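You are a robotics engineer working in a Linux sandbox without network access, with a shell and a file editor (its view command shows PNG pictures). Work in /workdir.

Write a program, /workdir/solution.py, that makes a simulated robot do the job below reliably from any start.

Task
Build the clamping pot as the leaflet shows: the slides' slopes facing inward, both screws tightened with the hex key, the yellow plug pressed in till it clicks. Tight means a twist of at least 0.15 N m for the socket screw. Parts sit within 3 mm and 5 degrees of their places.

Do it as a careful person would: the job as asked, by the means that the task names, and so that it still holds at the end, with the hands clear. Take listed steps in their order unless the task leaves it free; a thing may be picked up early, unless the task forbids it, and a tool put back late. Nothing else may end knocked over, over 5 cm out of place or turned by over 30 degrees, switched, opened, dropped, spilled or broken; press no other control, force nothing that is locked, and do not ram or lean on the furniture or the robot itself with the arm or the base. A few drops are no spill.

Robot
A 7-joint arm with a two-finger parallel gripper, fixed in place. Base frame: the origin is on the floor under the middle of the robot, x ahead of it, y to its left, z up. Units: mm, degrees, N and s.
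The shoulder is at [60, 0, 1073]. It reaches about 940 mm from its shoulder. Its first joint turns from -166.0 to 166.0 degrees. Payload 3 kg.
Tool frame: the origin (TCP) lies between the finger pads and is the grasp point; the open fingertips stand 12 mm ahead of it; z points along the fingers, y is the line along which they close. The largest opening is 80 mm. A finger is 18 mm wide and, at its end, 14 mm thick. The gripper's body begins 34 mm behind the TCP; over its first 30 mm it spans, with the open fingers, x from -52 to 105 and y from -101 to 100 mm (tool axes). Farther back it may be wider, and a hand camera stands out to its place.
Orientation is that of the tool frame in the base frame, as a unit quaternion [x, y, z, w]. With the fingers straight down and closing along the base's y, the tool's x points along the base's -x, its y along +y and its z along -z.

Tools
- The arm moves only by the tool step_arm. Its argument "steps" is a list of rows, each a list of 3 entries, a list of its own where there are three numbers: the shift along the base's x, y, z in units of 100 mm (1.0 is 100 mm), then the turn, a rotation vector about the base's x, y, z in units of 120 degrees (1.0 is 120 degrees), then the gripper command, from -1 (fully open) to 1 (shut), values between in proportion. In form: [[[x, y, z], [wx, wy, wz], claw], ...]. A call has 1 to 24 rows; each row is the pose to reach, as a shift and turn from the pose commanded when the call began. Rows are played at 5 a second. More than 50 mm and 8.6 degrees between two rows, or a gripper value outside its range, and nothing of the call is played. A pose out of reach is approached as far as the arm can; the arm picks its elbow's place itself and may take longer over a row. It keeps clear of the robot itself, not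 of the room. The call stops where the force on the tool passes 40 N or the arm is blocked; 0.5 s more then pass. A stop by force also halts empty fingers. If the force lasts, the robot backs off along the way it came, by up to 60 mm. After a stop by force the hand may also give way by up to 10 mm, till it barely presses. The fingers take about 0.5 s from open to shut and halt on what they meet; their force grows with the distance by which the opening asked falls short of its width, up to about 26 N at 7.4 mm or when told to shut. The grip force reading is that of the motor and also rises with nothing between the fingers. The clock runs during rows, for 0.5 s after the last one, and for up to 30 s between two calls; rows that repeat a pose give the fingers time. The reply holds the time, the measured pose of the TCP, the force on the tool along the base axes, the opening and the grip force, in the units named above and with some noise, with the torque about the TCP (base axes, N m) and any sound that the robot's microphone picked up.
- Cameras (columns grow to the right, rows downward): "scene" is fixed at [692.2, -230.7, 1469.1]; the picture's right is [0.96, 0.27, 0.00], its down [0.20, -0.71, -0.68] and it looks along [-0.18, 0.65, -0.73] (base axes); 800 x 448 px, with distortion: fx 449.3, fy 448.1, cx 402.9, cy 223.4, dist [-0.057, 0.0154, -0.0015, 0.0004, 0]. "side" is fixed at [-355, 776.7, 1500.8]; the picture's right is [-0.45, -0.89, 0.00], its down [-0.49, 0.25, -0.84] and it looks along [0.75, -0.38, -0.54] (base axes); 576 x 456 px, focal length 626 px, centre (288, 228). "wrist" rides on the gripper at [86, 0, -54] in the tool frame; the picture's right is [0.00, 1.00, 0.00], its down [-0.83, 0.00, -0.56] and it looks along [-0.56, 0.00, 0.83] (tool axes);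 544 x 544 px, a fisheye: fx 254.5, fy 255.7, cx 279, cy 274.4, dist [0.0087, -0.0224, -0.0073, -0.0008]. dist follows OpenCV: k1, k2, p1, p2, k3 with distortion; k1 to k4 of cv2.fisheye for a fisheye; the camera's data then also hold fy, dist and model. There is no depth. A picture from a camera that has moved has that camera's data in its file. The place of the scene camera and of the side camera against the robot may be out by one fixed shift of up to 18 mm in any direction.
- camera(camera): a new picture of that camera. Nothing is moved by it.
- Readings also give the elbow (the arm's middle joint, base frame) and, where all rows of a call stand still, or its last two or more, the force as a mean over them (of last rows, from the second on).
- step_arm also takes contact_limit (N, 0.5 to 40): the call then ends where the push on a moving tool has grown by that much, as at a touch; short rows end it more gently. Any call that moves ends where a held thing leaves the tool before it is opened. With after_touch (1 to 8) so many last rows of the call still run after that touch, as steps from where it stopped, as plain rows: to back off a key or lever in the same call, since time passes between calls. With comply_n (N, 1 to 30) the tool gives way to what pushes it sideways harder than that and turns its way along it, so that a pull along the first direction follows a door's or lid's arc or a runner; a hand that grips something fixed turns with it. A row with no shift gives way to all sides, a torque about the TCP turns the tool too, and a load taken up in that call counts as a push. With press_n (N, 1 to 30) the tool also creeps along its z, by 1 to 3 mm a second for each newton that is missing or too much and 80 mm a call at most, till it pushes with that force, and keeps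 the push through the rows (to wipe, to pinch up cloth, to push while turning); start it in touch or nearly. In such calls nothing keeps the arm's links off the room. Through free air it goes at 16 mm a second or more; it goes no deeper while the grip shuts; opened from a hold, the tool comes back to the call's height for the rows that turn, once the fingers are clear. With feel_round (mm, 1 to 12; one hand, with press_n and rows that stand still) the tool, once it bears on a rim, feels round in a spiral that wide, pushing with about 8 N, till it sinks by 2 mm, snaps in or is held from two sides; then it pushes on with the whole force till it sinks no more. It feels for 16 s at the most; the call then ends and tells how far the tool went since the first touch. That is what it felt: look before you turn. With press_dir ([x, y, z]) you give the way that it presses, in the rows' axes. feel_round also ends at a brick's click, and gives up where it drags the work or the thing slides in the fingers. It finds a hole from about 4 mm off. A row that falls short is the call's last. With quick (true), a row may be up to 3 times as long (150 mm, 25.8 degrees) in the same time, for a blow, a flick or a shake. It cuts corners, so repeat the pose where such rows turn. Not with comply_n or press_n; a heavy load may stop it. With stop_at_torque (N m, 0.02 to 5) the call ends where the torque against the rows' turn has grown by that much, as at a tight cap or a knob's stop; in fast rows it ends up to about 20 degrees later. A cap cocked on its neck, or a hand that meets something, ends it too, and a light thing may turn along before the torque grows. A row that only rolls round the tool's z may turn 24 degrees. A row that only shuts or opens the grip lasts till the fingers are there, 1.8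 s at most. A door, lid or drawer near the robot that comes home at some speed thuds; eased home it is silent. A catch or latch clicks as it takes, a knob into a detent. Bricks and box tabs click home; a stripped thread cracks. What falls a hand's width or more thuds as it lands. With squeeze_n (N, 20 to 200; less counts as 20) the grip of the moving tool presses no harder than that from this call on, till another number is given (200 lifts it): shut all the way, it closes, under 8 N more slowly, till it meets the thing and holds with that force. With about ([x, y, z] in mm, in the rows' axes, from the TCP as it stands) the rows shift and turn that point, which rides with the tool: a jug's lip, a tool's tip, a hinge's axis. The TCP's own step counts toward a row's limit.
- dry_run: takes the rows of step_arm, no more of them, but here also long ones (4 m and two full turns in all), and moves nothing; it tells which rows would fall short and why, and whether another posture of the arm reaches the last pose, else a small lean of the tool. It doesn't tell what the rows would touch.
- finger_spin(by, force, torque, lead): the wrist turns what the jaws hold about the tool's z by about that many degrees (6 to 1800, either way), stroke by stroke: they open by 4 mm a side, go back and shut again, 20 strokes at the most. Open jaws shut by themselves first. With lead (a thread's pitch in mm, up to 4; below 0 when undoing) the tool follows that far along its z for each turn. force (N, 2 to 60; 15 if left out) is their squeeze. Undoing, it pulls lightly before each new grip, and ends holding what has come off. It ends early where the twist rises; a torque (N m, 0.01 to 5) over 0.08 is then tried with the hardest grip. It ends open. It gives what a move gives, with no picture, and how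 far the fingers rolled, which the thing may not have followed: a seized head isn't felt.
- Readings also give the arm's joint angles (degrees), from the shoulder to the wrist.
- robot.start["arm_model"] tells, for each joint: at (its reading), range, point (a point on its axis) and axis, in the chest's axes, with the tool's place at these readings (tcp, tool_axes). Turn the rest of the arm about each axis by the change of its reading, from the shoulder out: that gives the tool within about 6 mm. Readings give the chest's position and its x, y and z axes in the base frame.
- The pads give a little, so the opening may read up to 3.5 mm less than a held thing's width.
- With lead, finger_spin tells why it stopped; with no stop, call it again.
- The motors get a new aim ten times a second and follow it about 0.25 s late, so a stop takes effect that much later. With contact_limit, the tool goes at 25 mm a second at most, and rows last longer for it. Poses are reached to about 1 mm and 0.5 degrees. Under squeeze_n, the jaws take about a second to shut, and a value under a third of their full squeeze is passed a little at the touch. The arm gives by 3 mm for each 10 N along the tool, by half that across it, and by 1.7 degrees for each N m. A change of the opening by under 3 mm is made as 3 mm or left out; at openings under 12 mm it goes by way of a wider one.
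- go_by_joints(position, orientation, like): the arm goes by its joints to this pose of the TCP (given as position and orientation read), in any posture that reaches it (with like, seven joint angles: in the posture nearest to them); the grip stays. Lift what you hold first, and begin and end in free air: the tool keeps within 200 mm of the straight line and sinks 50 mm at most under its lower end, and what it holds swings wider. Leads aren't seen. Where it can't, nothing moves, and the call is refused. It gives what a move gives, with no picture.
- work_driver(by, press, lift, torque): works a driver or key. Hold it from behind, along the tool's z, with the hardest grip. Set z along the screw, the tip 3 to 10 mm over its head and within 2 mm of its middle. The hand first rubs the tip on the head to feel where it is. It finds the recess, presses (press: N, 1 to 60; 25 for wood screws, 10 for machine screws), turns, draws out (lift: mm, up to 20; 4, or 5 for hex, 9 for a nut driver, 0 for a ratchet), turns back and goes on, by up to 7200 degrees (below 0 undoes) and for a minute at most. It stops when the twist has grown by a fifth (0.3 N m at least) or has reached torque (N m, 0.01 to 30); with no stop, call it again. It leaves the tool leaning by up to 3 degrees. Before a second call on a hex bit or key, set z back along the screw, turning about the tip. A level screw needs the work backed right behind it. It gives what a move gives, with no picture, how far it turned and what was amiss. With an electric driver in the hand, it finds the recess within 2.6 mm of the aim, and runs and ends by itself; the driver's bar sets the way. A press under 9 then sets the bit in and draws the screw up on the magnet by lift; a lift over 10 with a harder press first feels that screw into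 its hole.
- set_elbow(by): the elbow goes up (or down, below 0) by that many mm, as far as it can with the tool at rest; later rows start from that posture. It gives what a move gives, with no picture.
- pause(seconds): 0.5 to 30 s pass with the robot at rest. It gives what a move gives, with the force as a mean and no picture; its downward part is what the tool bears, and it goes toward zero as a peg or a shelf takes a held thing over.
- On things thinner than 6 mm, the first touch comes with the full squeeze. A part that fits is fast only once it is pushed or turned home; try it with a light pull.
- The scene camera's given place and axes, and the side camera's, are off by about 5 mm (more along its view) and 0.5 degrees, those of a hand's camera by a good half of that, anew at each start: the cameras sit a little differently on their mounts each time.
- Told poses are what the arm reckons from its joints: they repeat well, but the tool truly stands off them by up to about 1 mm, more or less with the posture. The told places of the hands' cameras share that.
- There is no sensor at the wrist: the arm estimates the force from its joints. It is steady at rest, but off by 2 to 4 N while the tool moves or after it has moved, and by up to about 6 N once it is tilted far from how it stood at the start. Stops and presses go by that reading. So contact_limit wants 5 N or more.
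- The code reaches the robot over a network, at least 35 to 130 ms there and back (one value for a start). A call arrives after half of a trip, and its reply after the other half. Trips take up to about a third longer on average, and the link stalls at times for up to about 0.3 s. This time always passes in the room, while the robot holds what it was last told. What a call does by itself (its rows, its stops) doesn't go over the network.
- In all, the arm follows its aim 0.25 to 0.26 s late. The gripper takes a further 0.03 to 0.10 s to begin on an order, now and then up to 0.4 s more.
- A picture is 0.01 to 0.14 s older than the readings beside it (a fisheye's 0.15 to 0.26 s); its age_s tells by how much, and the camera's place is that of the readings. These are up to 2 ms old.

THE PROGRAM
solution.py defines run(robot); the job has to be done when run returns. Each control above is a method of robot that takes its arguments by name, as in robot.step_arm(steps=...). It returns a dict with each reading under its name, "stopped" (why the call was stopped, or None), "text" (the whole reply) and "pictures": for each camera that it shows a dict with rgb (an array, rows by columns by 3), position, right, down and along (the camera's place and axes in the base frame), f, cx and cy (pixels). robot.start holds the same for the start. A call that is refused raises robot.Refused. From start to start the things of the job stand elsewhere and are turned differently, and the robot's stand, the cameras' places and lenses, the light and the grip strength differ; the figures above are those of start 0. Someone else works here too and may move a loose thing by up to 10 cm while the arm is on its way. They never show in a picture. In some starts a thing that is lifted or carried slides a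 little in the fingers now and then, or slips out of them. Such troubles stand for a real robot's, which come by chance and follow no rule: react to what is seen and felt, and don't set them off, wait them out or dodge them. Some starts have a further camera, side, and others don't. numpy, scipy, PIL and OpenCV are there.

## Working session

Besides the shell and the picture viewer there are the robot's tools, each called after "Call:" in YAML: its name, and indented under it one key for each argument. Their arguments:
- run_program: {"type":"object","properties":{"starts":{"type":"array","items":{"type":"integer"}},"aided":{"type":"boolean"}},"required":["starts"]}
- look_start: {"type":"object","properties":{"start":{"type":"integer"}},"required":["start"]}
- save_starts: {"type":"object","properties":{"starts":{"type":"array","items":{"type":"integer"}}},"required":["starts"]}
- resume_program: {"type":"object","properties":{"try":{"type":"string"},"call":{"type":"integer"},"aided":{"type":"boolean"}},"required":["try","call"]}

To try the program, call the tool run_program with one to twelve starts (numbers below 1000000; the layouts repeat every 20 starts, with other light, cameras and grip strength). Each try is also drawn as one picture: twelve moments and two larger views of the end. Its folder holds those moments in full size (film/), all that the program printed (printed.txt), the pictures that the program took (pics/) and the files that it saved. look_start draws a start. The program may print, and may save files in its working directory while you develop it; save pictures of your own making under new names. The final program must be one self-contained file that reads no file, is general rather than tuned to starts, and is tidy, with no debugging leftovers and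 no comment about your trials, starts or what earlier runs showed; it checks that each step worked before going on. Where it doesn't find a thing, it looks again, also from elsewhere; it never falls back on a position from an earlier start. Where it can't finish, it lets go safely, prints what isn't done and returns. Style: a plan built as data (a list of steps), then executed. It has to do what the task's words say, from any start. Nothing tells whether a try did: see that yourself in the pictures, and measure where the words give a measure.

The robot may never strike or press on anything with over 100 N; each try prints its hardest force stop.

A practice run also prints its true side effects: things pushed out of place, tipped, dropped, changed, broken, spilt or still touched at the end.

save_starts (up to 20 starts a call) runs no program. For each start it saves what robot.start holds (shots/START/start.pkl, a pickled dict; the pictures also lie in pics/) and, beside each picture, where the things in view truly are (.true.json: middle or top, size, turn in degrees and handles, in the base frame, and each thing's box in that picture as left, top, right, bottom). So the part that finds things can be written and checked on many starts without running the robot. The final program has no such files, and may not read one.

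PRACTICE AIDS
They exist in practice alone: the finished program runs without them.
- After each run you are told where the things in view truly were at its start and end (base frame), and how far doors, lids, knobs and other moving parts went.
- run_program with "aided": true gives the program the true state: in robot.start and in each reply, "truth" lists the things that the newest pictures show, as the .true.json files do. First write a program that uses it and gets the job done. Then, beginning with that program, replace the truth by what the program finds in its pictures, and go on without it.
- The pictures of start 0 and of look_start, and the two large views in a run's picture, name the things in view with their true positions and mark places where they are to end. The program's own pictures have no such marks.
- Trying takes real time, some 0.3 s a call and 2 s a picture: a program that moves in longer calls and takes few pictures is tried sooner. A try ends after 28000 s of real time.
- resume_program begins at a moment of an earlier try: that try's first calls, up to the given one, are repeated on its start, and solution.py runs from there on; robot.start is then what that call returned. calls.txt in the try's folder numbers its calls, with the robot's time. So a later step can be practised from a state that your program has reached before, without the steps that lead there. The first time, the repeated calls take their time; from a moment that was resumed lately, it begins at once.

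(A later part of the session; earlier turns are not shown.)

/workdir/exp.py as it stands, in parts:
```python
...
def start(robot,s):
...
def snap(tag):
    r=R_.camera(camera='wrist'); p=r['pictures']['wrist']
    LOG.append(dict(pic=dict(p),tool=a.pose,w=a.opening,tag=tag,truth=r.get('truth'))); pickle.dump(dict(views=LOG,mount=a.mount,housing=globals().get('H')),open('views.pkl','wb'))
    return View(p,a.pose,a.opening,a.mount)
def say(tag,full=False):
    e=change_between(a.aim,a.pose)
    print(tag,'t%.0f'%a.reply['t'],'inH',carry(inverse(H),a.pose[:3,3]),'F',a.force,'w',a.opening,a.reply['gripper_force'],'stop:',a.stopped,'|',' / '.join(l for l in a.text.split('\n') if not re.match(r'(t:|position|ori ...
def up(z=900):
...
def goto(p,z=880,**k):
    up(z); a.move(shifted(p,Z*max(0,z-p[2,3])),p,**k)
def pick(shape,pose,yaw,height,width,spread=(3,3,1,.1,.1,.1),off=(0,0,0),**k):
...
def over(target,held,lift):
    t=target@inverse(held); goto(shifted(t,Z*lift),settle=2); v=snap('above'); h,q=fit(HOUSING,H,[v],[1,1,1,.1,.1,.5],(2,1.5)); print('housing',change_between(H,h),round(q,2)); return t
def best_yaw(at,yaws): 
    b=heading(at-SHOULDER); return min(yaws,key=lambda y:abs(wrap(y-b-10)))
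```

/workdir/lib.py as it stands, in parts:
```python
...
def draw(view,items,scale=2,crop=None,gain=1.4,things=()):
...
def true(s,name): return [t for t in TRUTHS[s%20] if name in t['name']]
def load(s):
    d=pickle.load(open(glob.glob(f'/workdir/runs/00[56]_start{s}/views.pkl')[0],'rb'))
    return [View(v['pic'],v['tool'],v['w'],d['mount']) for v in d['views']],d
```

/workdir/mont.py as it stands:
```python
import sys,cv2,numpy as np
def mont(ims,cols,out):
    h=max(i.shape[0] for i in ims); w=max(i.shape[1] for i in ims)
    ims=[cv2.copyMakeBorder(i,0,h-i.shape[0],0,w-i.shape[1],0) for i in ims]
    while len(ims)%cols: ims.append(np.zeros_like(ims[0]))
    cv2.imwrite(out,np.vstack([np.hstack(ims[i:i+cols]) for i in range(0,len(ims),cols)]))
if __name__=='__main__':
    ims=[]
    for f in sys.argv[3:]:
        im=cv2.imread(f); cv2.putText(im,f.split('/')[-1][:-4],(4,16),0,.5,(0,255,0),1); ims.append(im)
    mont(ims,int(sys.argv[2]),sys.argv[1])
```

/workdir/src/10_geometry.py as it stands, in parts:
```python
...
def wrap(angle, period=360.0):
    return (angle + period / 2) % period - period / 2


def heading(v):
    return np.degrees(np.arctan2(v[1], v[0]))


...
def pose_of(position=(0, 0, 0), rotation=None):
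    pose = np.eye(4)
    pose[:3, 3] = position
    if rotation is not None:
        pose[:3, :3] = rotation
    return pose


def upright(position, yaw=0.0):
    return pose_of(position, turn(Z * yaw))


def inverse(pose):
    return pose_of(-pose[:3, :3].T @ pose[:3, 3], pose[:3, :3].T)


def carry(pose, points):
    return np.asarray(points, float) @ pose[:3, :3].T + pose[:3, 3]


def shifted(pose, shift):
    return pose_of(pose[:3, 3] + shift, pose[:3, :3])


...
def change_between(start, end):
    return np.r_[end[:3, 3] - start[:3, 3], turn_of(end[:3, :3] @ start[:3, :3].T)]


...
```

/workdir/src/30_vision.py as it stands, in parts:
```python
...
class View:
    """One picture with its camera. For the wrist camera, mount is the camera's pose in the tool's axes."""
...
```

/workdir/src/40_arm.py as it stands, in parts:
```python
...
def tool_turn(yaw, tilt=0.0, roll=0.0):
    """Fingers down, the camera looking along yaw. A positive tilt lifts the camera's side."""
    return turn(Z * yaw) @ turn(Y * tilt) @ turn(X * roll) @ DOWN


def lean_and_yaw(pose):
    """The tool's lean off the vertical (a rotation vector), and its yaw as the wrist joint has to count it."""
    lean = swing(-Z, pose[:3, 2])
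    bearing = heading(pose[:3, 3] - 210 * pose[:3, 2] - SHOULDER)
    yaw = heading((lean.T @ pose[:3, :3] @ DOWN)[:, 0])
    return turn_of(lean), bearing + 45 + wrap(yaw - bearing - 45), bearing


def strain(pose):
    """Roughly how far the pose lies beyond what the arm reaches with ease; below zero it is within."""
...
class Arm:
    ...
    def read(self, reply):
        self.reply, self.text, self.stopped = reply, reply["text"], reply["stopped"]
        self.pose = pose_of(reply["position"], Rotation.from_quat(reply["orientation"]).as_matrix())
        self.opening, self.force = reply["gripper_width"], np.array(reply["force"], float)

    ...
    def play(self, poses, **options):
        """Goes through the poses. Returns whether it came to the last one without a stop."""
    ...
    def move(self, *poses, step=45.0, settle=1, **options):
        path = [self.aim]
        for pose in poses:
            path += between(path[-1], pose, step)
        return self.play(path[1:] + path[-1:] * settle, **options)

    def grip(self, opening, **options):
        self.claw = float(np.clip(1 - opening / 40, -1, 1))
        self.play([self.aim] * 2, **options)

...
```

Call:
run_program:
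  starts: [14]
  aided: true

```text
start 14: the program ran to its end; ended at 102 s after 74 calls; force stops 0; side effects: none; picture: runs/007_start14/film.png
truly, at the start (base frame, mm): pot housing middle [575.0, 348.0, 762.0], turned 69.0 degrees; bronze slide middle [371.0, 460.0, 760.0], turned -47.0 degrees; die spring middle [410.0, 417.0, 760.0], turned 43.0 degrees; bronze slide middle [407.0, 494.0, 760.0], turned -47.0 degrees; die spring middle [447.0, 451.0, 760.0], turned 43.0 degrees; bronze slide middle [412.0, 565.0, 748.0], turned -134.0 degrees; die spring middle [483.0, 485.0, 760.0], turned 43.0 degrees; bronze slide middle [374.0, 541.0, 748.0], turned -136.0 degrees; die spring middle [520.0, 519.0, 760.0], turned 43.0 degrees; centre bush middle [663.0, 167.0, 779.0], turned -39.0 degrees; pot cover middle [755.0, 208.0, 780.0], turned -39.0 degrees; dowel pin middle [601.0, 101.0, 761.0], turned -39.0 degrees; dowel pin middle [632.0, 76.0, 761.0], turned -39.0 degrees; socket screw middle [629.0, 136.0, 763.0], turned -39.0 degrees; socket screw middle [660.0, 110.0, 763.0], turned -39.0 degrees; chip plug middle [680.0, 37.0, 766.0], turned -39.0 degrees
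truly, at the end (base frame, mm): pot housing middle [575.0, 348.0, 762.0], turned 69.0 degrees; bronze slide middle [584.0, 372.0, 785.0], turned 69.0 degrees; die spring middle [410.0, 417.0, 760.0], turned 43.0 degrees; bronze slide middle [549.0, 358.0, 785.0], turned 159.0 degrees; die spring middle [447.0, 451.0, 760.0], turned 43.0 degrees; bronze slide middle [412.0, 565.0, 748.0], turned -134.0 degrees; die spring middle [483.0, 485.0, 760.0], turned 43.0 degrees; bronze slide middle [374.0, 541.0, 748.0], turned -136.0 degrees; die spring middle [520.0, 519.0, 760.0], turned 43.0 degrees; centre bush middle [575.0, 348.0, 787.0], turned -21.0 degrees; pot cover middle [755.0, 208.0, 780.0], turned -39.0 degrees; dowel pin middle [601.0, 101.0, 761.0], turned -39.0 degrees; dowel pin middle [632.0, 76.0, 761.0], turned -39.0 degrees; socket screw middle [629.0, 136.0, 763.0], turned -39.0 degrees; socket screw middle [660.0, 110.0, 763.0], turned -39.0 degrees; chip plug middle [680.0, 37.0, 766.0], turned -39.0 degrees
cal [575.45 348.54 784.76] 69.60726324514526 0.8454982385098266
pre t26 inH [17.86 45.   19.78] F [2.  0.4 0.9] w 0.0 30.2 stop: None | mean force: [1.36, -0.09, 0.19]
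touch t28 inH [17.69 44.65 12.98] F [-0.6 -0.3  0.6] w 0.0 29.8 stop: stopped in row 10: the force on the tool changed by as much as was asked; the commanded pose now lies on the row's line, as far along as the tool got | 
off t29 inH [17.93 44.8  22.78] F [ 0.   1.2 -1.1] w 0.0 30.0 stop: None | 
fit [ 0.75 -0.12  0.34  0.03 -0.06  0.  ] 0.58
grip t42 inH [-139.18 -145.48    2.76] F [-1.3 -0.7  0.4] w 29.7 38.8 stop: None | mean force: [-1.29, -0.77, 0.38]
in hand [-1.34  0.19  0.08 -0.97 -1.82 -0.  ] 0.42
housing [-0.05 -0.26  0.31  0.05  0.06  0.06] 0.61
bush t48 inH [ 0.45  0.   20.84] F [-0.3 -1.4  1.9] w 29.7 39.0 stop: stopped in row 6: the force on the tool changed by as much as was asked; the commanded pose now lies on the row's line, as far along as the tool got | 
fit [ 0.37 -0.1   1.11  0.04  0.02  0.74] 0.78
grip t65 inH [ 32.84 230.18 -11.63] F [ 0.6 -1.4  1.6] w 15.0 38.6 stop: None | mean force: [0.62, -1.34, 1.5]
in hand [-0.68  0.16  0.02  0.4   0.06  0.35] 0.84
housing [ 0.52  0.31  0.63 -0.05  0.06 -0.06] 0.7
slide t74 inH [26.54 -0.39 12.54] F [ 0.1 -0.2  1.5] w 15.0 38.6 stop: stopped in row 10: the force on the tool changed by as much as was asked; the commanded pose now lies on the row's line, as far along as the tool got | 
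fit [0.62 0.21 0.52 0.03 0.03 0.22] 0.8
grip t88 inH [ 78.75 208.85 -12.44] F [-0.6 -1.7  1.1] w 15.0 38.7 stop: None | mean force: [-0.39, -1.62, 1.11]
in hand [ 0.52  0.15 -0.7   1.51 -0.15  0.05] 0.69
housing [-0.53  0.42  0.39  0.02  0.01 -0.14] 0.72
slide t99 inH [ 0.25 27.28 12.69] F [-1.1 -0.2  0.3] w 15.0 39.2 stop: stopped in row 10: the force on the tool changed by as much as was asked; the commanded pose now lies on the row's line, as far along as the tool got |
```

```bash
cd /workdir && cat >> lib.py <<'E'
def runviews(run):
    d=pickle.load(open(glob.glob(f'/workdir/runs/{run}*/views.pkl')[0],'rb'))
    V=[View(v['pic'],v['tool'],v['w'],d['mount']) for v in d['views']]
    for v,e in zip(V,d['views']): v.tag=e['tag']
    return V,d
def tcpcrop(v,size=320,r=95,items=(),z=8): return cv2.resize(draw(v,items,scale=4,crop=(carry(v.tool,Z*z),r),gain=1.4),(size,size),interpolation=cv2.INTER_AREA)
E
cat > show.py <<'E'
exec(open('/workdir/lib.py').read())
V,d=runviews(sys.argv[1]); tags=sys.argv[2].split(',')
V=[v for v in V if v.tag in tags]; n=int(sys.argv[3]) if len(sys.argv)>3 else 4
r=int(sys.argv[4]) if len(sys.argv)>4 else 95
mont([tcpcrop(v,1500//n,r,z=20) for v in V],n,'/tmp/a.png')
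E
python3 show.py 007 held,above,after 5; cat runs/007_start14/calls.txt | tail -22 | cut -c1-150
```

```text
53 75.4 s step_arm
54 76.6 s step_arm
55 76.8 s camera
56 77.8 s step_arm
57 80.8 s step_arm
58 80.8 s camera
59 81.7 s step_arm
60 84.4 s step_arm
61 84.5 s camera
62 85.8 s step_arm
63 86.8 s step_arm
64 88.0 s step_arm
65 89.1 s step_arm
66 89.2 s camera
67 90.2 s step_arm
68 95.1 s step_arm
69 96.5 s step_arm
70 96.6 s camera
71 99.2 s step_arm
72 100.4 s step_arm
73 101.6 s step_arm
74 101.7 s camera
```

View /tmp/a.png

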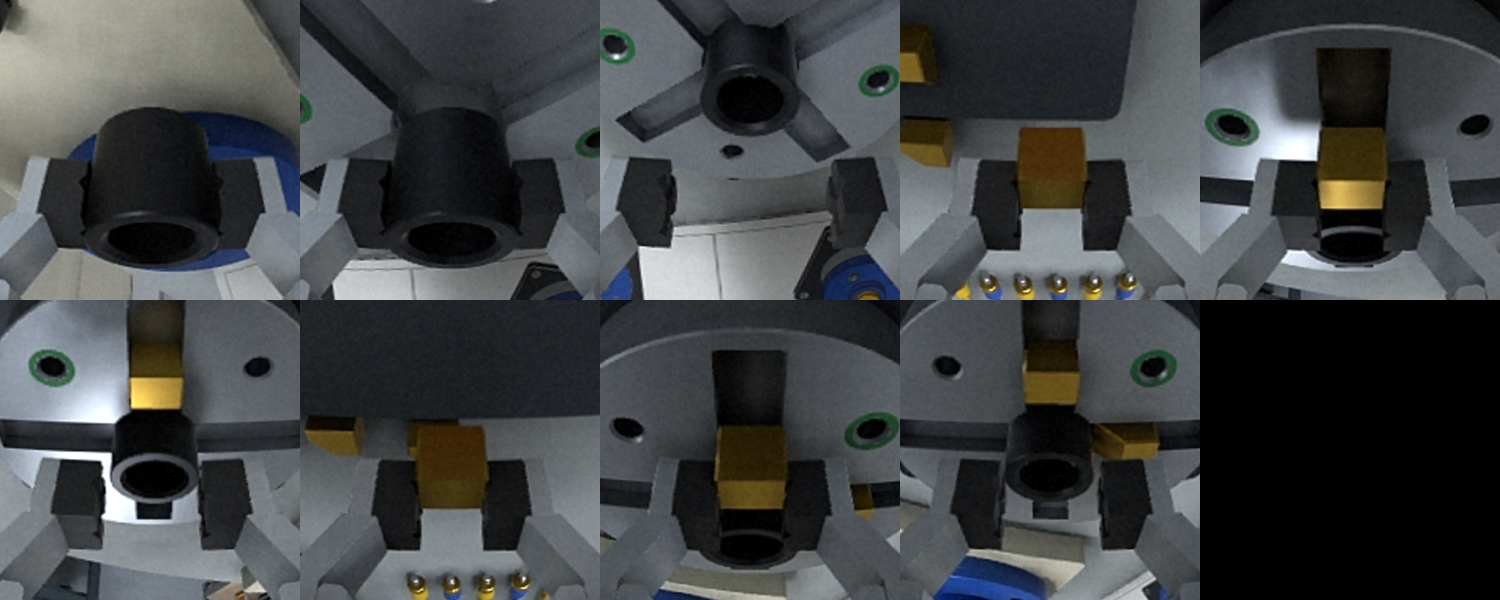

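```bash
cd /workdir && cat > solution.py <<'E'
exec(open('/workdir/exp.py').read())
def run(robot):
    start(robot,14); hy=heading(H[:,0]); b=heading(H[:3,3]-SHOULDER)
    for i,t in enumerate(true(S,'spring')):
        c=np.array(t['centre'])+(.4,.2,.4); y=best_yaw(c,[t['yaw']+90,t['yaw']-90])
        a.grip(30); g=pose_of(c+Z*[9,10,11,12][i],tool_turn(y)); goto(g); a.grip(0); say('grip'); held=inverse(g)@upright(c,y); a.move(shifted(a.aim,Z*45),settle=2); snap('held')
        T=H@upright((0,0,0),90*i)@pose_of((49,0,8)); T=upright(T[:3,3],best_yaw(T[:3,3],[hy+90*i,hy+90*i+180]))
        t=over(T,held,3); a.move(shifted(t,-Z*9),step=1.5,contact_limit=8); say('spring'); a.grip(24); a.move(shifted(a.aim,Z*35),settle=2); snap('after')
    for i,t in enumerate(true(S,'pin')):
        c=np.array(t['centre']); y=heading(c-SHOULDER)
        held=pick(PIN,upright(c-Z*15),y,32,24,spread=(2,2,1,.5,.5,.1))
        t=over(upright(carry(H,(*DOWEL_HOLES[i],0)),b-y),held,3); a.move(shifted(t,-Z*22),step=2,contact_limit=8); say('pin'); a.grip(18); a.move(shifted(a.aim,Z*35),settle=2); snap('after')
    t=true(S,'cover')[0]; c=np.array(t['centre']); y=heading(c-SHOULDER)
    held=pick(COVER,upright(c-Z*16,t['yaw']),y,31,75,spread=(3,3,1,.1,.1,5))
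    T=min([H,H@upright((0,0,0),180)],key=lambda T:strain(T@inverse(held))+abs(wrap(lean_and_yaw(T@inverse(held))[1]-b-45)))
    t=over(T,held,25); a.move(shifted(t,-Z*3),step=2,contact_limit=10); say('cover'); snap('cover')
E

```

```text
(no output)
```

Call:
resume_program:
  try: "007_start14"
  call: 74
  aided: true

```text
start 14: the program ran to its end; ended at 242 s after 107 calls; force stops 0; side effects: pot cover is still touched; picture: runs/008_start14/film.png
truly, at the start (base frame, mm): pot housing middle [575.0, 348.0, 762.0], turned 69.0 degrees; bronze slide middle [371.0, 460.0, 760.0], turned -47.0 degrees; die spring middle [410.0, 417.0, 760.0], turned 43.0 degrees; bronze slide middle [407.0, 494.0, 760.0], turned -47.0 degrees; die spring middle [447.0, 451.0, 760.0], turned 43.0 degrees; bronze slide middle [412.0, 565.0, 748.0], turned -134.0 degrees; die spring middle [483.0, 485.0, 760.0], turned 43.0 degrees; bronze slide middle [374.0, 541.0, 748.0], turned -136.0 degrees; die spring middle [520.0, 519.0, 760.0], turned 43.0 degrees; centre bush middle [663.0, 167.0, 779.0], turned -39.0 degrees; pot cover middle [755.0, 208.0, 780.0], turned -39.0 degrees; dowel pin middle [601.0, 101.0, 761.0], turned -39.0 degrees; dowel pin middle [632.0, 76.0, 761.0], turned -39.0 degrees; socket screw middle [629.0, 136.0, 763.0], turned -39.0 degrees; socket screw middle [660.0, 110.0, 763.0], turned -39.0 degrees; chip plug middle [680.0, 37.0, 766.0], turned -39.0 degrees
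truly, at the end (base frame, mm): pot housing middle [575.0, 348.0, 762.0], turned 69.0 degrees; bronze slide middle [584.0, 373.0, 785.0], turned 69.0 degrees; die spring middle [593.0, 393.0, 785.0], turned -21.0 degrees; bronze slide middle [551.0, 358.0, 785.0], turned 159.0 degrees; die spring middle [530.0, 365.0, 785.0], turned -111.0 degrees; bronze slide middle [412.0, 565.0, 748.0], turned -134.0 degrees; die spring middle [558.0, 303.0, 786.0], turned -21.0 degrees; bronze slide middle [374.0, 541.0, 748.0], turned -136.0 degrees; die spring middle [621.0, 332.0, 788.0], turned -17.0 degrees; centre bush middle [575.0, 349.0, 787.0], turned -21.0 degrees; pot cover middle [575.0, 349.0, 803.0], turned 69.0 degrees; dowel pin middle [556.0, 390.0, 788.0], turned -17.0 degrees; dowel pin middle [594.0, 306.0, 788.0], turned -12.0 degrees; socket screw middle [629.0, 135.0, 763.0], turned -39.0 degrees; socket screw middle [660.0, 110.0, 763.0], turned -39.0 degrees; chip plug middle [680.0, 37.0, 766.0], turned -39.0 degrees
 0.59  0.17 -0.01 -0.04  0.  ] 0.62
spring t138 inH [ 0.7 49.  13. ] F [ 2.1 -2.2  2.1] w 14.7 39.0 stop: stopped in row 9: the force on the tool changed by as much as was asked; the commanded pose now lies on the row's line, as far along as the tool got | 
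grip t150 inH [ 96.11 134.01 -13.14] F [ 0.7 -0.5 -0.3] w 14.7 39.4 stop: None | mean force: [0.64, -0.58, -0.27]
housing [ 0.15  0.13  0.36  0.08  0.04 -0.26] 0.48
spring t158 inH [-48.92  -0.6   12.74] F [-0.4 -1.7  1. ] w 14.7 38.8 stop: stopped in row 9: the force on the tool changed by as much as was asked; the commanded pose now lies on the row's line, as far along as the tool got | 
grip t167 inH [140.72 111.01 -12.16] F [-0.6 -0.9 -0.4] w 14.7 39.1 stop: None | mean force: [-0.61, -0.9, -0.38]
housing [-0.3   0.11  0.03 -0.03  0.07  0.07] 0.66
spring t177 inH [  0.18 -49.48  18.68] F [ 1.9 -1.1  1.5] w 14.7 39.3 stop: stopped in row 7: the force on the tool changed by as much as was asked; the commanded pose now lies on the row's line, as far along as the tool got | 
fit [ 0.82  0.69 -0.64 -0.11 -0.18 -0.  ] 0.43
grip t191 inH [-222.91 -109.87   -7.75] F [-0.5 -0.7  0.2] w 6.9 39.1 stop: None | mean force: [-0.47, -0.8, 0.33]
in hand [-1.78  0.31 -1.11  0.08 -2.63 -0.01] 0.9
housing [-0.26 -0.06  0.45  0.04 -0.    0.02] 0.7
pin t199 inH [32.25 32.43 19.12] F [-0.9 -1.7  1.3] w 6.9 39.2 stop: stopped in row 11: the force on the tool changed by as much as was asked; the commanded pose now lies on the row's line, as far along as the tool got | 
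fit [ 0.63  0.33  0.06 -0.07 -0.07 -0.  ] 0.46
grip t213 inH [-235.55 -148.18   -7.46] F [-0.6 -0.4  1. ] w 6.9 39.2 stop: None | mean force: [-0.6, -0.32, 1.0]
in hand [-2.17  0.34 -0.6   0.09 -3.94 -0.01] 0.9
housing [-0.35 -0.04  0.22  0.02 -0.02 -0.29] 0.58
pin t220 inH [-32.71 -32.53  29.27] F [0.5 0.4 1.8] w 6.9 39.0 stop: stopped in row 7: the force on the tool changed by as much as was asked; the commanded pose now lies on the row's line, as far along as the tool got | 
fit [ 0.45  0.06  1.2   0.18 -0.18 -0.16] 0.79
grip t232 inH [ -68.91 -217.44   10.08] F [-1.6  0.2 -0.5] w 52.8 39.3 stop: None | mean force: [-1.59, 0.2, -0.43]
in hand [-0.32  0.14 -0.52  0.25 -0.17 -0.18] 0.78
housing [-0.35  0.04  0.03  0.01  0.    0.05] 0.1
cover t242 inH [ 0.73  0.04 33.84] F [-0.8 -0.2 -1.2] w 52.8 39.1 stop: stopped in row 15: the force on the tool changed by as much as was asked; the commanded pose now lies on the row's line, as far along as the tool got |
```

```bash
cd /workdir && head -8 runs/008_start14/printed.txt | cut -c1-110; python3 show.py 008 held,above,after,cover 6 80
```

```text
grip t111 inH [  7.26 178.76 -14.9 ] F [ 0.6  3.2 -0.7] w 14.7 38.6 stop: None | mean force: [-0.02, 2.8, -0.3
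housing [ 0.06 -0.44 -0.15  0.06  0.05  0.07] 0.63
spring t118 inH [49.04  0.17 15.75] F [-0.1 -1.   1.8] w 14.7 39.0 stop: stopped in row 6: the force on the to
grip t127 inH [ 51.85 156.07 -13.52] F [-0.1  0.7  0.2] w 14.7 38.9 stop: None | mean force: [-0.26, 0.66, 0.2
housing [-0.47  0.59  0.17 -0.01 -0.04  0.  ] 0.62
spring t138 inH [ 0.7 49.  13. ] F [ 2.1 -2.2  2.1] w 14.7 39.0 stop: stopped in row 9: the force on the tool 
grip t150 inH [ 96.11 134.01 -13.14] F [ 0.7 -0.5 -0.3] w 14.7 39.4 stop: None | mean force: [0.64, -0.58, -0.
housing [ 0.15  0.13  0.36  0.08  0.04 -0.26] 0.48
```

View /tmp/a.png

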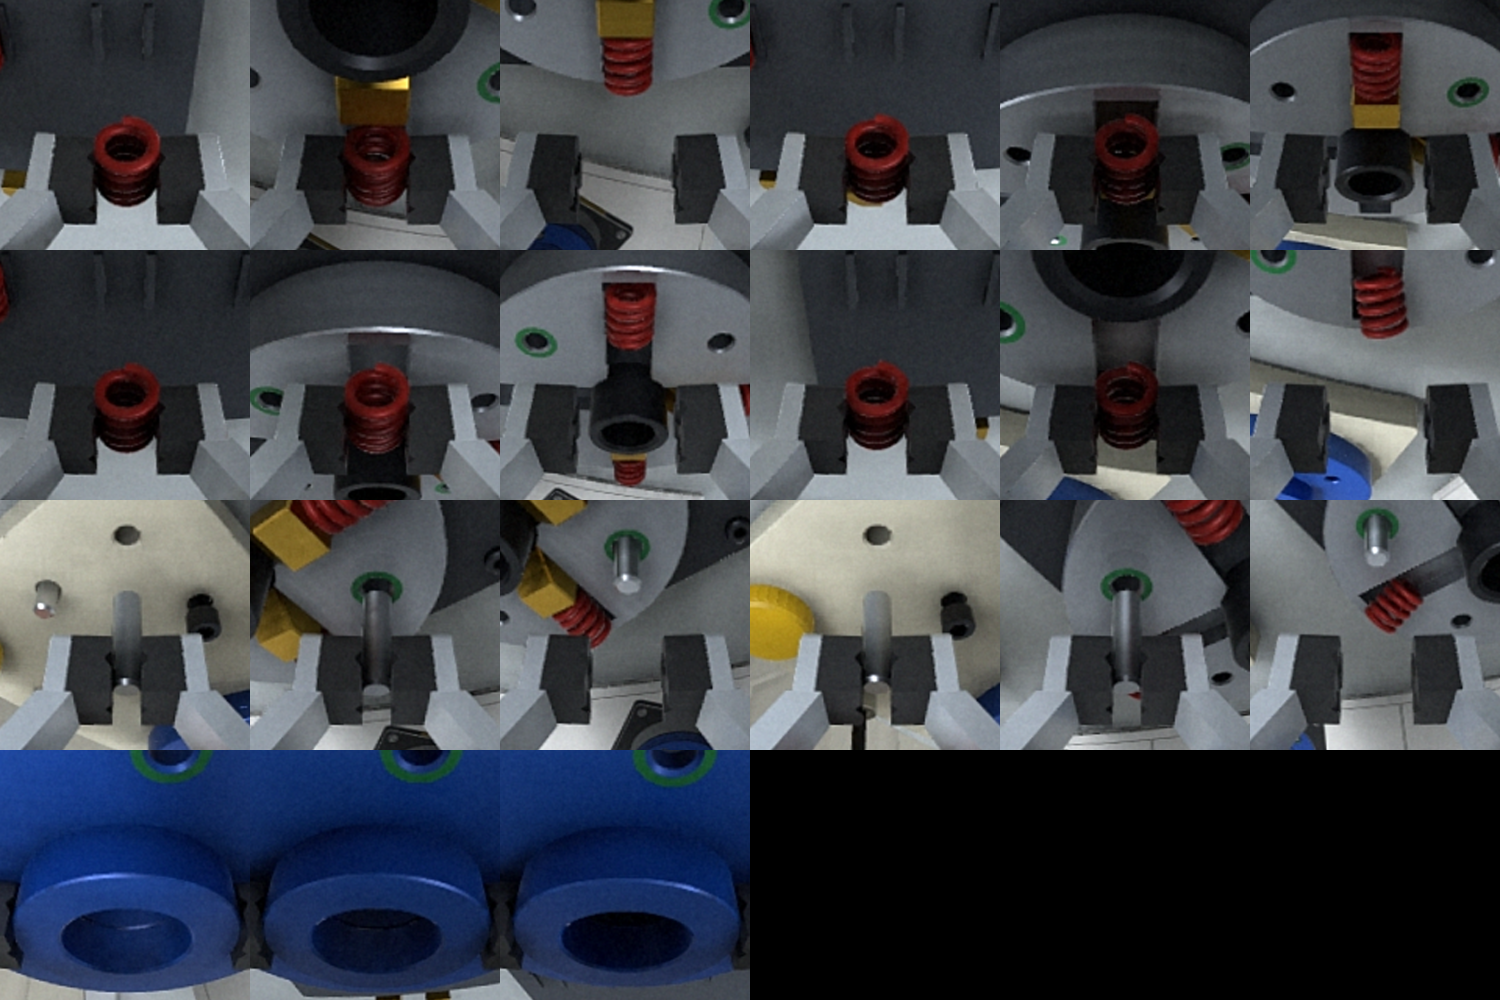

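```bash
cd /workdir && cat >> exp.py <<'E'
def feel(tag,r=3,n=10):
    a.play([a.aim]*4,press_n=n,feel_round=r); say(tag+' feel')
E
cat > solution.py <<'E'
exec(open('/workdir/exp.py').read())
def run(robot):
    start(robot,14); hy=heading(H[:,0]); b=heading(H[:3,3]-SHOULDER)
    for i,t in enumerate(true(S,'spring')):
        c=np.array(t['centre'])+(.4,.2,.4); y=best_yaw(c,[t['yaw']+90,t['yaw']-90])
        a.grip(30); g=pose_of(c+Z*10,tool_turn(y)); goto(g); a.grip(0); held=inverse(g)@upright(c,y); a.move(shifted(a.aim,Z*45),settle=2)
        T=H@upright((0,0,0),90*i)@pose_of(([48.6,48.6,50.5,50][i],0,8)); T=upright(T[:3,3],best_yaw(T[:3,3],[hy+90*i,hy+90*i+180]))
        t=T@inverse(held); goto(shifted(t,Z*3)); a.move(shifted(t,-Z*9),step=1.5,contact_limit=8); say('spring')
        if a.pose[2,3]>H[2,3]+14: feel('spring')
        a.grip(24); a.move(shifted(a.aim,Z*35),settle=2); snap('after')
    for i,t in enumerate(true(S,'pin')):
        c=np.array(t['centre']); y=heading(c-SHOULDER)
        held=pick(PIN,upright(c-Z*15),y,32,24,spread=(2,2,1,.5,.5,.1))
        t=over(upright(carry(H,(*DOWEL_HOLES[i],0))+X*[1.2,2.5][i],b-y),held,3); a.move(shifted(t,-Z*14),step=2,contact_limit=8); say('pin'); feel('pin',4); a.grip(18); a.move(shifted(a.aim,Z*35),settle=2); snap('after')
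    t=true(S,'cover')[0]; c=np.array(t['centre']); y=heading(c-SHOULDER)
    held=pick(COVER,upright(c-Z*16,t['yaw']),y,31,75,spread=(3,3,1,.1,.1,5))
    T=min([H,H@upright((0,0,0),180)],key=lambda T:strain(T@inverse(held))+abs(wrap(lean_and_yaw(T@inverse(held))[1]-b-45)))
    t=over(T,held,25); a.move(shifted(t,-Z*3),step=2,contact_limit=10); say('cover'); a.grip(70); a.move(shifted(a.aim,Z*45),settle=2); snap('after')
    for i,t in enumerate(true(S,'screw')):
        c=np.array(t['centre']); y=heading(c-SHOULDER)
        held=pick(SCREW,upright(c-Z*16.8),y,36,26,spread=(2,2,1,.5,.5,.1))
        t=over(upright(carry(H,(*SCREW_HOLES[i],17.5)),heading(Rotation.from_matrix(H[:3,:3]).apply([*SCREW_HOLES[i],0]))+180-y),held,3); a.move(shifted(t,-Z*24),step=2,contact_limit=8); say('screw'); a.grip(22); a.move(shifted(a.aim,Z*35),settle=2); snap('after')
E
sed -i "s/'stop:',a.stopped,/'stop:',(a.stopped or '')[:60],/; s/'t%.0f'%a.reply\['t'\],//" exp.py
```

```text
(no output)
```

Call:
resume_program:
  try: "007_start14"
  call: 74
  aided: true

```text
start 14: the program ran to its end; ended at 352 s after 144 calls; force stops 5, the hardest at 43 N; side effects: none; picture: runs/009_start14/film.png
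truly, at the start (base frame, mm): pot housing middle [575.0, 348.0, 762.0], turned 69.0 degrees; bronze slide middle [371.0, 460.0, 760.0], turned -47.0 degrees; die spring middle [410.0, 417.0, 760.0], turned 43.0 degrees; bronze slide middle [407.0, 494.0, 760.0], turned -47.0 degrees; die spring middle [447.0, 451.0, 760.0], turned 43.0 degrees; bronze slide middle [412.0, 565.0, 748.0], turned -134.0 degrees; die spring middle [483.0, 485.0, 760.0], turned 43.0 degrees; bronze slide middle [374.0, 541.0, 748.0], turned -136.0 degrees; die spring middle [520.0, 519.0, 760.0], turned 43.0 degrees; centre bush middle [663.0, 167.0, 779.0], turned -39.0 degrees; pot cover middle [755.0, 208.0, 780.0], turned -39.0 degrees; dowel pin middle [601.0, 101.0, 761.0], turned -39.0 degrees; dowel pin middle [632.0, 76.0, 761.0], turned -39.0 degrees; socket screw middle [629.0, 136.0, 763.0], turned -39.0 degrees; socket screw middle [660.0, 110.0, 763.0], turned -39.0 degrees; chip plug middle [680.0, 37.0, 766.0], turned -39.0 degrees
truly, at the end (base frame, mm): pot housing middle [575.0, 348.0, 762.0], turned 69.0 degrees; bronze slide middle [585.0, 373.0, 785.0], turned 69.0 degrees; die spring middle [592.0, 394.0, 785.0], turned -20.0 degrees; bronze slide middle [550.0, 358.0, 785.0], turned 160.0 degrees; bronze slide middle [412.0, 565.0, 748.0], turned -134.0 degrees; die spring middle [541.0, 148.0, 748.0], turned 168.0 degrees; bronze slide middle [374.0, 541.0, 748.0], turned -136.0 degrees; centre bush middle [576.0, 348.0, 787.0], turned -19.0 degrees; pot cover middle [572.0, 350.0, 810.0], turned 68.0 degrees; dowel pin middle [556.0, 391.0, 788.0], turned -10.0 degrees; dowel pin middle [636.0, 252.0, 801.0], turned 17.0 degrees; socket screw middle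 [614.0, 368.0, 806.0], turned 153.0 degrees; socket screw middle [660.0, 110.0, 763.0], turned -39.0 degrees; chip plug middle [680.0, 37.0, 766.0], turned -39.0 degrees; slide board middle [616.0, 265.0, 792.0], turned -43.0 degrees; cover board middle [712.0, 155.0, 764.0], turned -39.0 degrees
 -0.1  -0.06  3.22  0.91 -0.01] 0.43
housing [-0.34  0.14  0.34 -0.02  0.08  0.2 ] 0.63
pin inH [33.22 32.62 30.22] F [-1.4 -0.7  2.6] w 6.9 39.4 stop: stopped in row 4: the force on the tool changed by as much a | stops so far: 2, the hardest at 40 N
pin feel inH [31.71 33.29 19.12] F [ 0.8 -0.6  1.3] w 6.9 39.9 stop: stopped in row 4: it sank and bears again, or is held from t | mean force: [-1.11, -1.2, 6.63] / the tool went since the first touch: [-1.0, -1.1, -11.1] / stops so far: 2, the hardest at 40 N
fit [ 0.57  0.59 -0.08 -0.15 -0.12 -0.  ] 0.46
grip inH [-235.62 -147.14   -7.75] F [ 0.3 -0.9  1.3] w 6.9 39.1 stop:  | mean force: [0.37, -0.88, 1.21] / stops so far: 3, the hardest at 40 N
in hand [-2.15  0.27 -0.93  0.46 -4.39  0.  ] 0.92
housing [-0.44  0.66 -0.17 -0.01  0.03  0.12] 0.46
pin inH [-29.84 -35.17  43.76] F [ 1.2 -1.   3.8] w 6.9 38.7 stop: stopped in row 4: the force on the tool changed by as much a | stops so far: 3, the hardest at 40 N
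pin feel inH [-31.19 -31.82  42.07] F [ 2.8 -2.5  7.4] w 6.9 39.0 stop:  | mean force: [0.21, -0.29, 7.96] / the tool went since the first touch: [-3.4, -0.2, -1.8] / stops so far: 3, the hardest at 40 N
fit [ 0.48  0.03  1.27  0.18 -0.23 -0.29] 0.78
grip inH [ -70.   -216.24    9.89] F [-1.  -0.6 -0.2] w 52.8 39.4 stop:  | mean force: [0.01, 0.12, 0.86] / stops so far: 4, the hardest at 40 N
in hand [-0.25  0.6  -0.2   0.12 -0.64  0.25] 0.76
housing [ 0.01 -0.1   0.08  0.    0.    0.02] 0.06
cover inH [-0.7  -1.61 43.44] F [ 0.  -0.3 -0.5] w 52.8 39.0 stop: stopped in row 10: the force on the tool changed by as much  | stops so far: 4, the hardest at 40 N
fit [ 0.65  0.06 -0.25  0.03 -0.11  0.  ] 0.49
grip inH [-180.45 -123.66   -4.12] F [1.1 0.  1.1] w 12.0 39.0 stop:  | mean force: [1.08, -0.11, 1.04] / stops so far: 4, the hardest at 40 N
in hand [-0.7  -0.56  0.44  1.44  0.65  0.  ] 0.5
housing [ 0.1   0.26 -0.58 -0.01  0.   -0.05] 0.19
screw inH [ 32.1  -31.89  45.58] F [-1.   0.5  0.5] w 12.0 39.0 stop: stopped in row 9: the force on the tool changed by as much a | stops so far: 4, the hardest at 40 N
fit [ 0.66  0.84 -0.06  0.03 -0.08 -0.  ] 0.51
grip inH [-186.92 -167.79   18.94] F [1.4 0.3 4. ] w 0.0 30.3 stop:  | mean force: [1.41, 0.22, 4.06] / stops so far: 5, the hardest at 43 N
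in hand [-0.07 -0.41  0.06  1.38 -0.39 -0.09] 0.08
housing [-0.62 -0.4   0.24  0.01 -0.    0.1 ] 0.18
screw inH [-25.82  29.45  51.4 ] F [-2.3 -1.9  1.9] w 0.0 30.7 stop:  | stops so far: 5, the hardest at 43 N
```

```bash
cd /workdir && head -12 runs/009_start14/printed.txt | cut -c1-260
```

```text
spring inH [48.5   0.52 12.65] F [1.4 0.1 0.6] w 14.7 38.8 stop: stopped in row 9: the force on the tool changed by as much a | 
spring inH [ 0.77 47.89 25.9 ] F [-0.1 -1.2  2.3] w 14.7 38.8 stop: stopped in row 4: the force on the tool changed by as much a | 
spring feel inH [-1.58 49.05 25.51] F [-0.7 -0.5  7.4] w 14.7 38.6 stop:  | mean force: [-0.66, -0.49, 7.94] / the tool went since the first touch: [-2.0, -2.0, -0.2]
spring inH [-51.51  -2.63  33.23] F [-0.9 -4.4 -1.2] w 20.1 39.6 stop: stopped in row 4: the force on the tool changed by as much a | stops so far: 1, the hardest at 40 N
spring feel inH [-60.27  -1.17  30.43] F [ 2.4 -3.5  3. ] w 20.1 38.6 stop:  | mean force: [0.06, -2.58, 4.03] / the tool went since the first touch: [-4.2, -8.0, -3.1] / stops so far: 1, the hardest at 40 N
spring inH [  5.51 -52.71  35.76] F [-1.2 -1.2  4.5] w 0.0 0.0 stop: stopped in row 7: the force on the tool changed by as much a | stops so far: 2, the hardest at 40 N
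spring feel inH [  7.36 -51.37  34.07] F [ 0.4 -3.1  6.5] w 0.0 0.0 stop:  | mean force: [1.01, -0.98, 8.18] / the tool went since the first touch: [-0.6, 2.1, -1.9] / stops so far: 2, the hardest at 40 N
fit [ 0.44  0.7  -0.41 -0.08  0.18  0.  ] 0.44
grip inH [-222.76 -109.71   -8.05] F [ 0.3 -3.2  7.3] w 6.9 38.9 stop:  | mean force: [-0.22, -2.91, 7.52] / stops so far: 2, the hardest at 40 N
in hand [-0.89 -0.1  -0.06  3.22  0.91 -0.01] 0.43
housing [-0.34  0.14  0.34 -0.02  0.08  0.2 ] 0.63
pin inH [33.22 32.62 30.22] F [-1.4 -0.7  2.6] w 6.9 39.4 stop: stopped in row 4: the force on the tool changed by as much a | stops so far: 2, the hardest at 40 N
```

View /workdir/runs/009_start14/film.png

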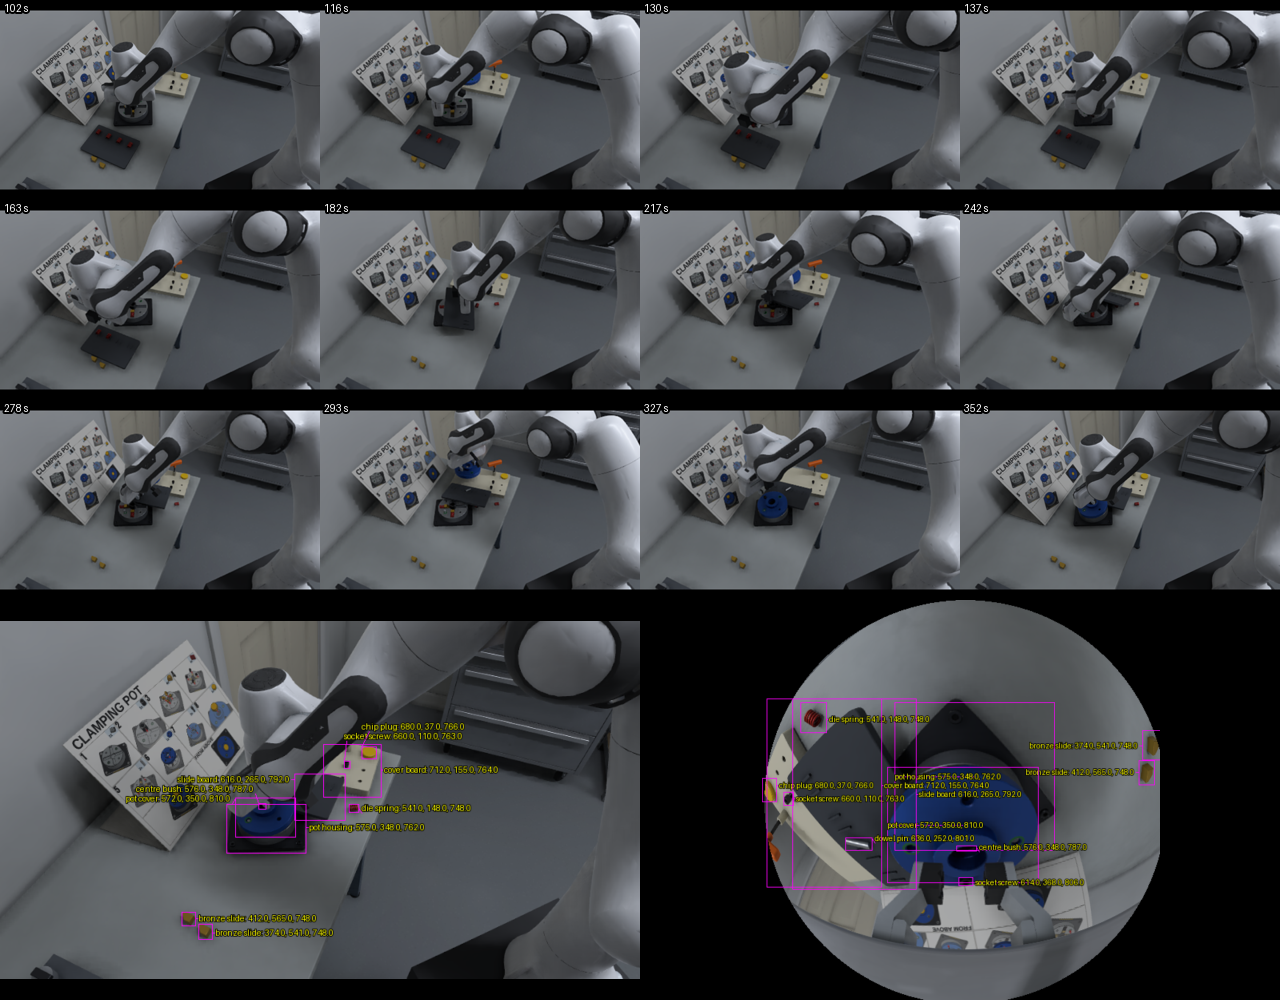

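```bash
cd /workdir
python3 - <<'E'
exec(open('/workdir/lib.py').read())
for s in range(20):
    h=true(s,'housing')[0]
    f=lambda n:' '.join('%d/%d/%d'%(t['centre'][2]-740,t['tilt'],np.hypot(t['centre'][0]-60,t['centre'][1])) for t in true(s,n))
    print(s,'r%d'%np.hypot(h['centre'][0]-60,h['centre'][1]),'| sl',f('slide')[:52],'| pin',f('pin'),'| scr',f('screw'),'| plug',f('plug'),'| bush',f('bush'),'| cov',f('pot cover'), '| spr',{(t['centre'][2],t['tilt']) for t in true(s,'spring')})
E
```

```text
0 r715 | sl 20/0/699 20/0/669 20/0/736 20/0/768 | pin 15/0/640 21/0/600 | scr 5/82/583 23/0/640 | plug 9/0/614 | bush 39/0/670 | cov 40/0/770 | spr {(760.0, 90)}
1 r644 | sl 20/0/695 8/90/635 20/0/677 8/90/679 | pin 15/0/676 15/0/532 | scr 5/82/502 5/82/772 | plug 26/0/587 | bush 39/0/623 | cov 40/0/723 | spr {(760.0, 90)}
2 r618 | sl 20/0/652 20/0/576 20/0/600 8/90/771 | pin 21/0/540 15/0/542 | scr 23/0/580 23/0/596 | plug 26/0/589 | bush 39/0/626 | cov 40/0/726 | spr {(760.0, 90)}
3 r692 | sl 8/180/740 20/0/676 20/0/724 6/135/829 | pin 15/0/530 15/0/658 | scr 5/82/548 5/82/715 | plug 26/0/585 | bush 39/0/643 | cov 40/0/741 | spr {(760.0, 90)}
4 r672 | sl 20/0/692 20/0/708 20/0/833 20/0/745 | pin 15/0/835 15/0/567 | scr 23/0/645 23/0/654 | plug 26/0/631 | bush 39/0/692 | cov 40/0/789 | spr {(760.0, 90)}
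5 r667 | sl 20/0/722 20/0/629 20/0/696 20/0/794 | pin 15/0/472 15/0/675 | scr 5/82/459 5/82/720 | plug 26/0/520 | bush 39/0/585 | cov 40/0/681 | spr {(760.0, 90)}
6 r569 | sl 20/0/547 20/0/537 20/0/648 20/0/703 8/0/609 | pin 15/0/644 15/0/566 | scr 23/0/532 5/82/681 | plug 26/0/546 | bush 39/0/577 | cov 40/0/678 | spr {(760.0, 90)}
7 r673 | sl 8/90/642 20/0/721 20/0/688 8/90/775 | pin 15/0/505 15/0/526 | scr 23/0/588 5/82/645 | plug 26/0/567 | bush 39/0/635 | cov 40/0/730 | spr {(760.0, 90)}
8 r713 | sl 20/0/684 20/0/731 20/0/772 8/90/747 | pin 21/0/602 15/0/621 | scr 5/82/575 23/0/654 | plug 26/0/631 | bush 39/0/692 | cov 40/0/789 | spr {(760.0, 90)}
9 r545 | sl 20/0/572 20/0/606 20/0/671 20/0/656 | pin 15/0/473 15/0/714 | scr 23/0/499 5/82/555 | plug 26/0/493 | bush 39/0/545 | cov 40/0/644 | spr {(760.0, 90)}
10 r679 | sl 20/0/638 20/0/649 20/0/753 11/90/700 | pin 21/0/586 21/0/610 | scr 5/82/537 5/82/807 | plug 26/0/651 | bush 39/0/664 | cov 40/0/764 | spr {(760.0, 90)}
11 r569 | sl 20/0/557 8/90/608 20/0/648 8/90/529 | pin 21/0/459 15/0/421 | scr 23/0/503 23/0/511 | plug 26/0/487 | bush 39/0/549 | cov 40/0/646 | spr {(760.0, 90)}
12 r610 | sl 20/0/594 20/0/645 20/0/700 6/135/765 | pin 15/0/496 15/0/600 | scr 5/82/591 23/0/594 | plug 26/0/587 | bush 39/0/623 | cov 40/0/723 | spr {(760.0, 90)}
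13 r552 | sl 20/0/583 20/0/634 20/0/672 8/90/763 | pin 15/0/481 21/0/454 | scr 23/0/490 5/82/636 | plug 26/0/473 | bush 39/0/536 | cov 40/0/632 | spr {(760.0, 90)}
14 r621 | sl 20/0/555 20/0/603 8/90/665 8/90/625 | pin 21/0/550 21/0/577 | scr 23/0/585 23/0/610 | plug 26/0/621 | bush 39/0/625 | cov 40/0/725 | spr {(760.0, 90)}
15 r662 | sl 20/0/677 20/0/736 20/0/780 20/0/829 | pin 15/0/521 15/0/508 | scr 23/0/588 5/82/673 | plug 26/0/567 | bush 39/0/635 | cov 40/0/730 | spr {(760.0, 90)}
16 r699 | sl 20/0/664 20/0/694 20/0/742 20/0/808 | pin 15/0/635 15/0/541 | scr 23/0/624 23/0/640 | plug 14/24/623 | bush 39/0/670 | cov 40/0/770 | spr {(760.0, 90)}
17 r657 | sl 20/0/752 20/0/609 20/0/714 11/90/685 | pin 15/0/567 15/0/590 | scr 23/0/624 5/82/687 | plug 26/0/629 | bush 39/0/670 | cov 40/0/770 | spr {(760.0, 90)}
18 r696 | sl 20/0/619 20/0/682 20/0/745 20/0/802 | pin 15/0/575 15/0/626 | scr 5/82/713 5/82/795 | plug 9/0/542 | bush 39/0/655 | cov 40/0/754 | spr {(760.0, 90)}
19 r591 | sl 8/90/648 20/0/615 8/90/676 8/0/768 | pin 15/0/611 15/0/566 | scr 23/0/561 5/82/743 | plug 26/0/561 | bush 39/0/607 | cov 40/0/707 | spr {(760.0, 90)}
```

```bash
cd /workdir && cat > solution.py <<'E'
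exec(open('/workdir/exp.py').read())
def run(robot):
    start(robot,14); b=heading(H[:3,3]-SHOULDER); rng=np.random.default_rng(1)
    def e(tag): print(tag,change_between(a.aim,a.pose),end=' ')
    for k in range(8):
        p=pose_of(H[:3,3]+(*rng.uniform(-120,60,2),70),tool_turn(b+rng.uniform(-90,170)))
        goto(p,settle=1); e('L'); robot.pause(seconds=1); a.read(robot.pause(seconds=0.5)); e('P')
        a.move(shifted(a.aim,-Z*12),step=2); e('D'); a.move(shifted(a.aim,X*.5)); e('x'); print()
E

```

```text
(no output)
```

Call:
resume_program:
  try: "007_start14"
  call: 74

```text
start 14: the program ran to its end; ended at 172 s after 48 calls; force stops 0; side effects: none; picture: runs/010_start14/film.png
truly, at the start (base frame, mm): pot housing middle [575.0, 348.0, 762.0], turned 69.0 degrees; bronze slide middle [371.0, 460.0, 760.0], turned -47.0 degrees; die spring middle [410.0, 417.0, 760.0], turned 43.0 degrees; bronze slide middle [407.0, 494.0, 760.0], turned -47.0 degrees; die spring middle [447.0, 451.0, 760.0], turned 43.0 degrees; bronze slide middle [412.0, 565.0, 748.0], turned -134.0 degrees; die spring middle [483.0, 485.0, 760.0], turned 43.0 degrees; bronze slide middle [374.0, 541.0, 748.0], turned -136.0 degrees; die spring middle [520.0, 519.0, 760.0], turned 43.0 degrees; centre bush middle [663.0, 167.0, 779.0], turned -39.0 degrees; pot cover middle [755.0, 208.0, 780.0], turned -39.0 degrees; dowel pin middle [601.0, 101.0, 761.0], turned -39.0 degrees; dowel pin middle [632.0, 76.0, 761.0], turned -39.0 degrees; socket screw middle [629.0, 136.0, 763.0], turned -39.0 degrees; socket screw middle [660.0, 110.0, 763.0], turned -39.0 degrees; chip plug middle [680.0, 37.0, 766.0], turned -39.0 degrees
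truly, at the end (base frame, mm): pot housing middle [575.0, 348.0, 762.0], turned 69.0 degrees; bronze slide middle [584.0, 372.0, 785.0], turned 69.0 degrees; die spring middle [410.0, 417.0, 760.0], turned 43.0 degrees; bronze slide middle [549.0, 358.0, 785.0], turned 159.0 degrees; die spring middle [447.0, 451.0, 760.0], turned 43.0 degrees; bronze slide middle [412.0, 565.0, 748.0], turned -134.0 degrees; die spring middle [483.0, 485.0, 760.0], turned 43.0 degrees; bronze slide middle [374.0, 541.0, 748.0], turned -136.0 degrees; die spring middle [520.0, 519.0, 760.0], turned 43.0 degrees; centre bush middle [575.0, 348.0, 787.0], turned -21.0 degrees; pot cover middle [755.0, 208.0, 780.0], turned -39.0 degrees; dowel pin middle [601.0, 101.0, 761.0], turned -39.0 degrees; dowel pin middle [632.0, 76.0, 761.0], turned -39.0 degrees; socket screw middle [629.0, 136.0, 763.0], turned -39.0 degrees; socket screw middle [660.0, 110.0, 763.0], turned -39.0 degrees; chip plug middle [680.0, 37.0, 766.0], turned -39.0 degrees
L [-0.18  0.18 -0.26 -0.06 -0.34  0.26] P [-0.08 -0.02 -0.26 -0.06 -0.34  0.26] D [ 0.02  0.38 -0.56 -0.06 -0.34  0.26] x [-0.48  0.38 -0.36 -0.06 -0.34  0.26] 
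L [-0.21 -0.37 -0.16  0.16 -0.31  0.13] P [-0.21 -0.27 -0.26  0.16 -0.31 -0.03] D [-0.01 -0.47 -0.56  0.16 -0.31  0.13] x [-0.51 -0.47 -0.46  0.16 -0.31  0.13] 
L [-0.64  0.01 -0.16  0.16 -0.    0.28] P [-0.64 -0.09 -0.06  0.16 -0.    0.12] D [-0.54  0.01 -0.16  0.16 -0.    0.12] x [ 0.16 -0.39  0.04  0.16 -0.    0.12] 
L [-0.21 -0.37 -0.26  0.41  0.06  0.02] P [-0.21 -0.37 -0.26  0.41  0.06  0.02] D [-0.51 -0.17 -0.46  0.41  0.06  0.02] x [ 0.09 -0.87 -0.76  0.41  0.06  0.02] 
L [-0.   -0.26 -0.16  0.02 -0.11  0.06] P [-0.   -0.26 -0.16  0.02 -0.11  0.17] D [ 0.2  -0.36 -0.06  0.05 -0.22  0.17] x [-0.3  -0.36  0.14  0.05 -0.22  0.17] 
L [ 0.02 -0.47 -0.66  0.25 -0.27 -0.21] P [ 0.02 -0.37 -0.66  0.25 -0.27 -0.21] D [ 0.12 -0.27 -0.56  0.25 -0.27 -0.21] x [-0.38 -0.17 -0.46  0.25 -0.27 -0.21] 
L [-0.27  0.04 -0.56  0.19  0.17  0.13] P [-0.27 -0.06 -0.46  0.29  0.13 -0.02] D [-0.47 -0.16 -0.46  0.29  0.13 -0.02] x [ 0.23 -0.86 -0.46  0.19  0.18 -0.02] 
L [-0.33 -0.37 -0.66 -0.13  0.09  0.17] P [-0.23 -0.57 -0.56 -0.13  0.09  0.17] D [-0.13 -0.17 -0.76 -0.13  0.09  0.17] x [-0.53 -0.17 -0.56 -0.13  0.09  0.17]
```

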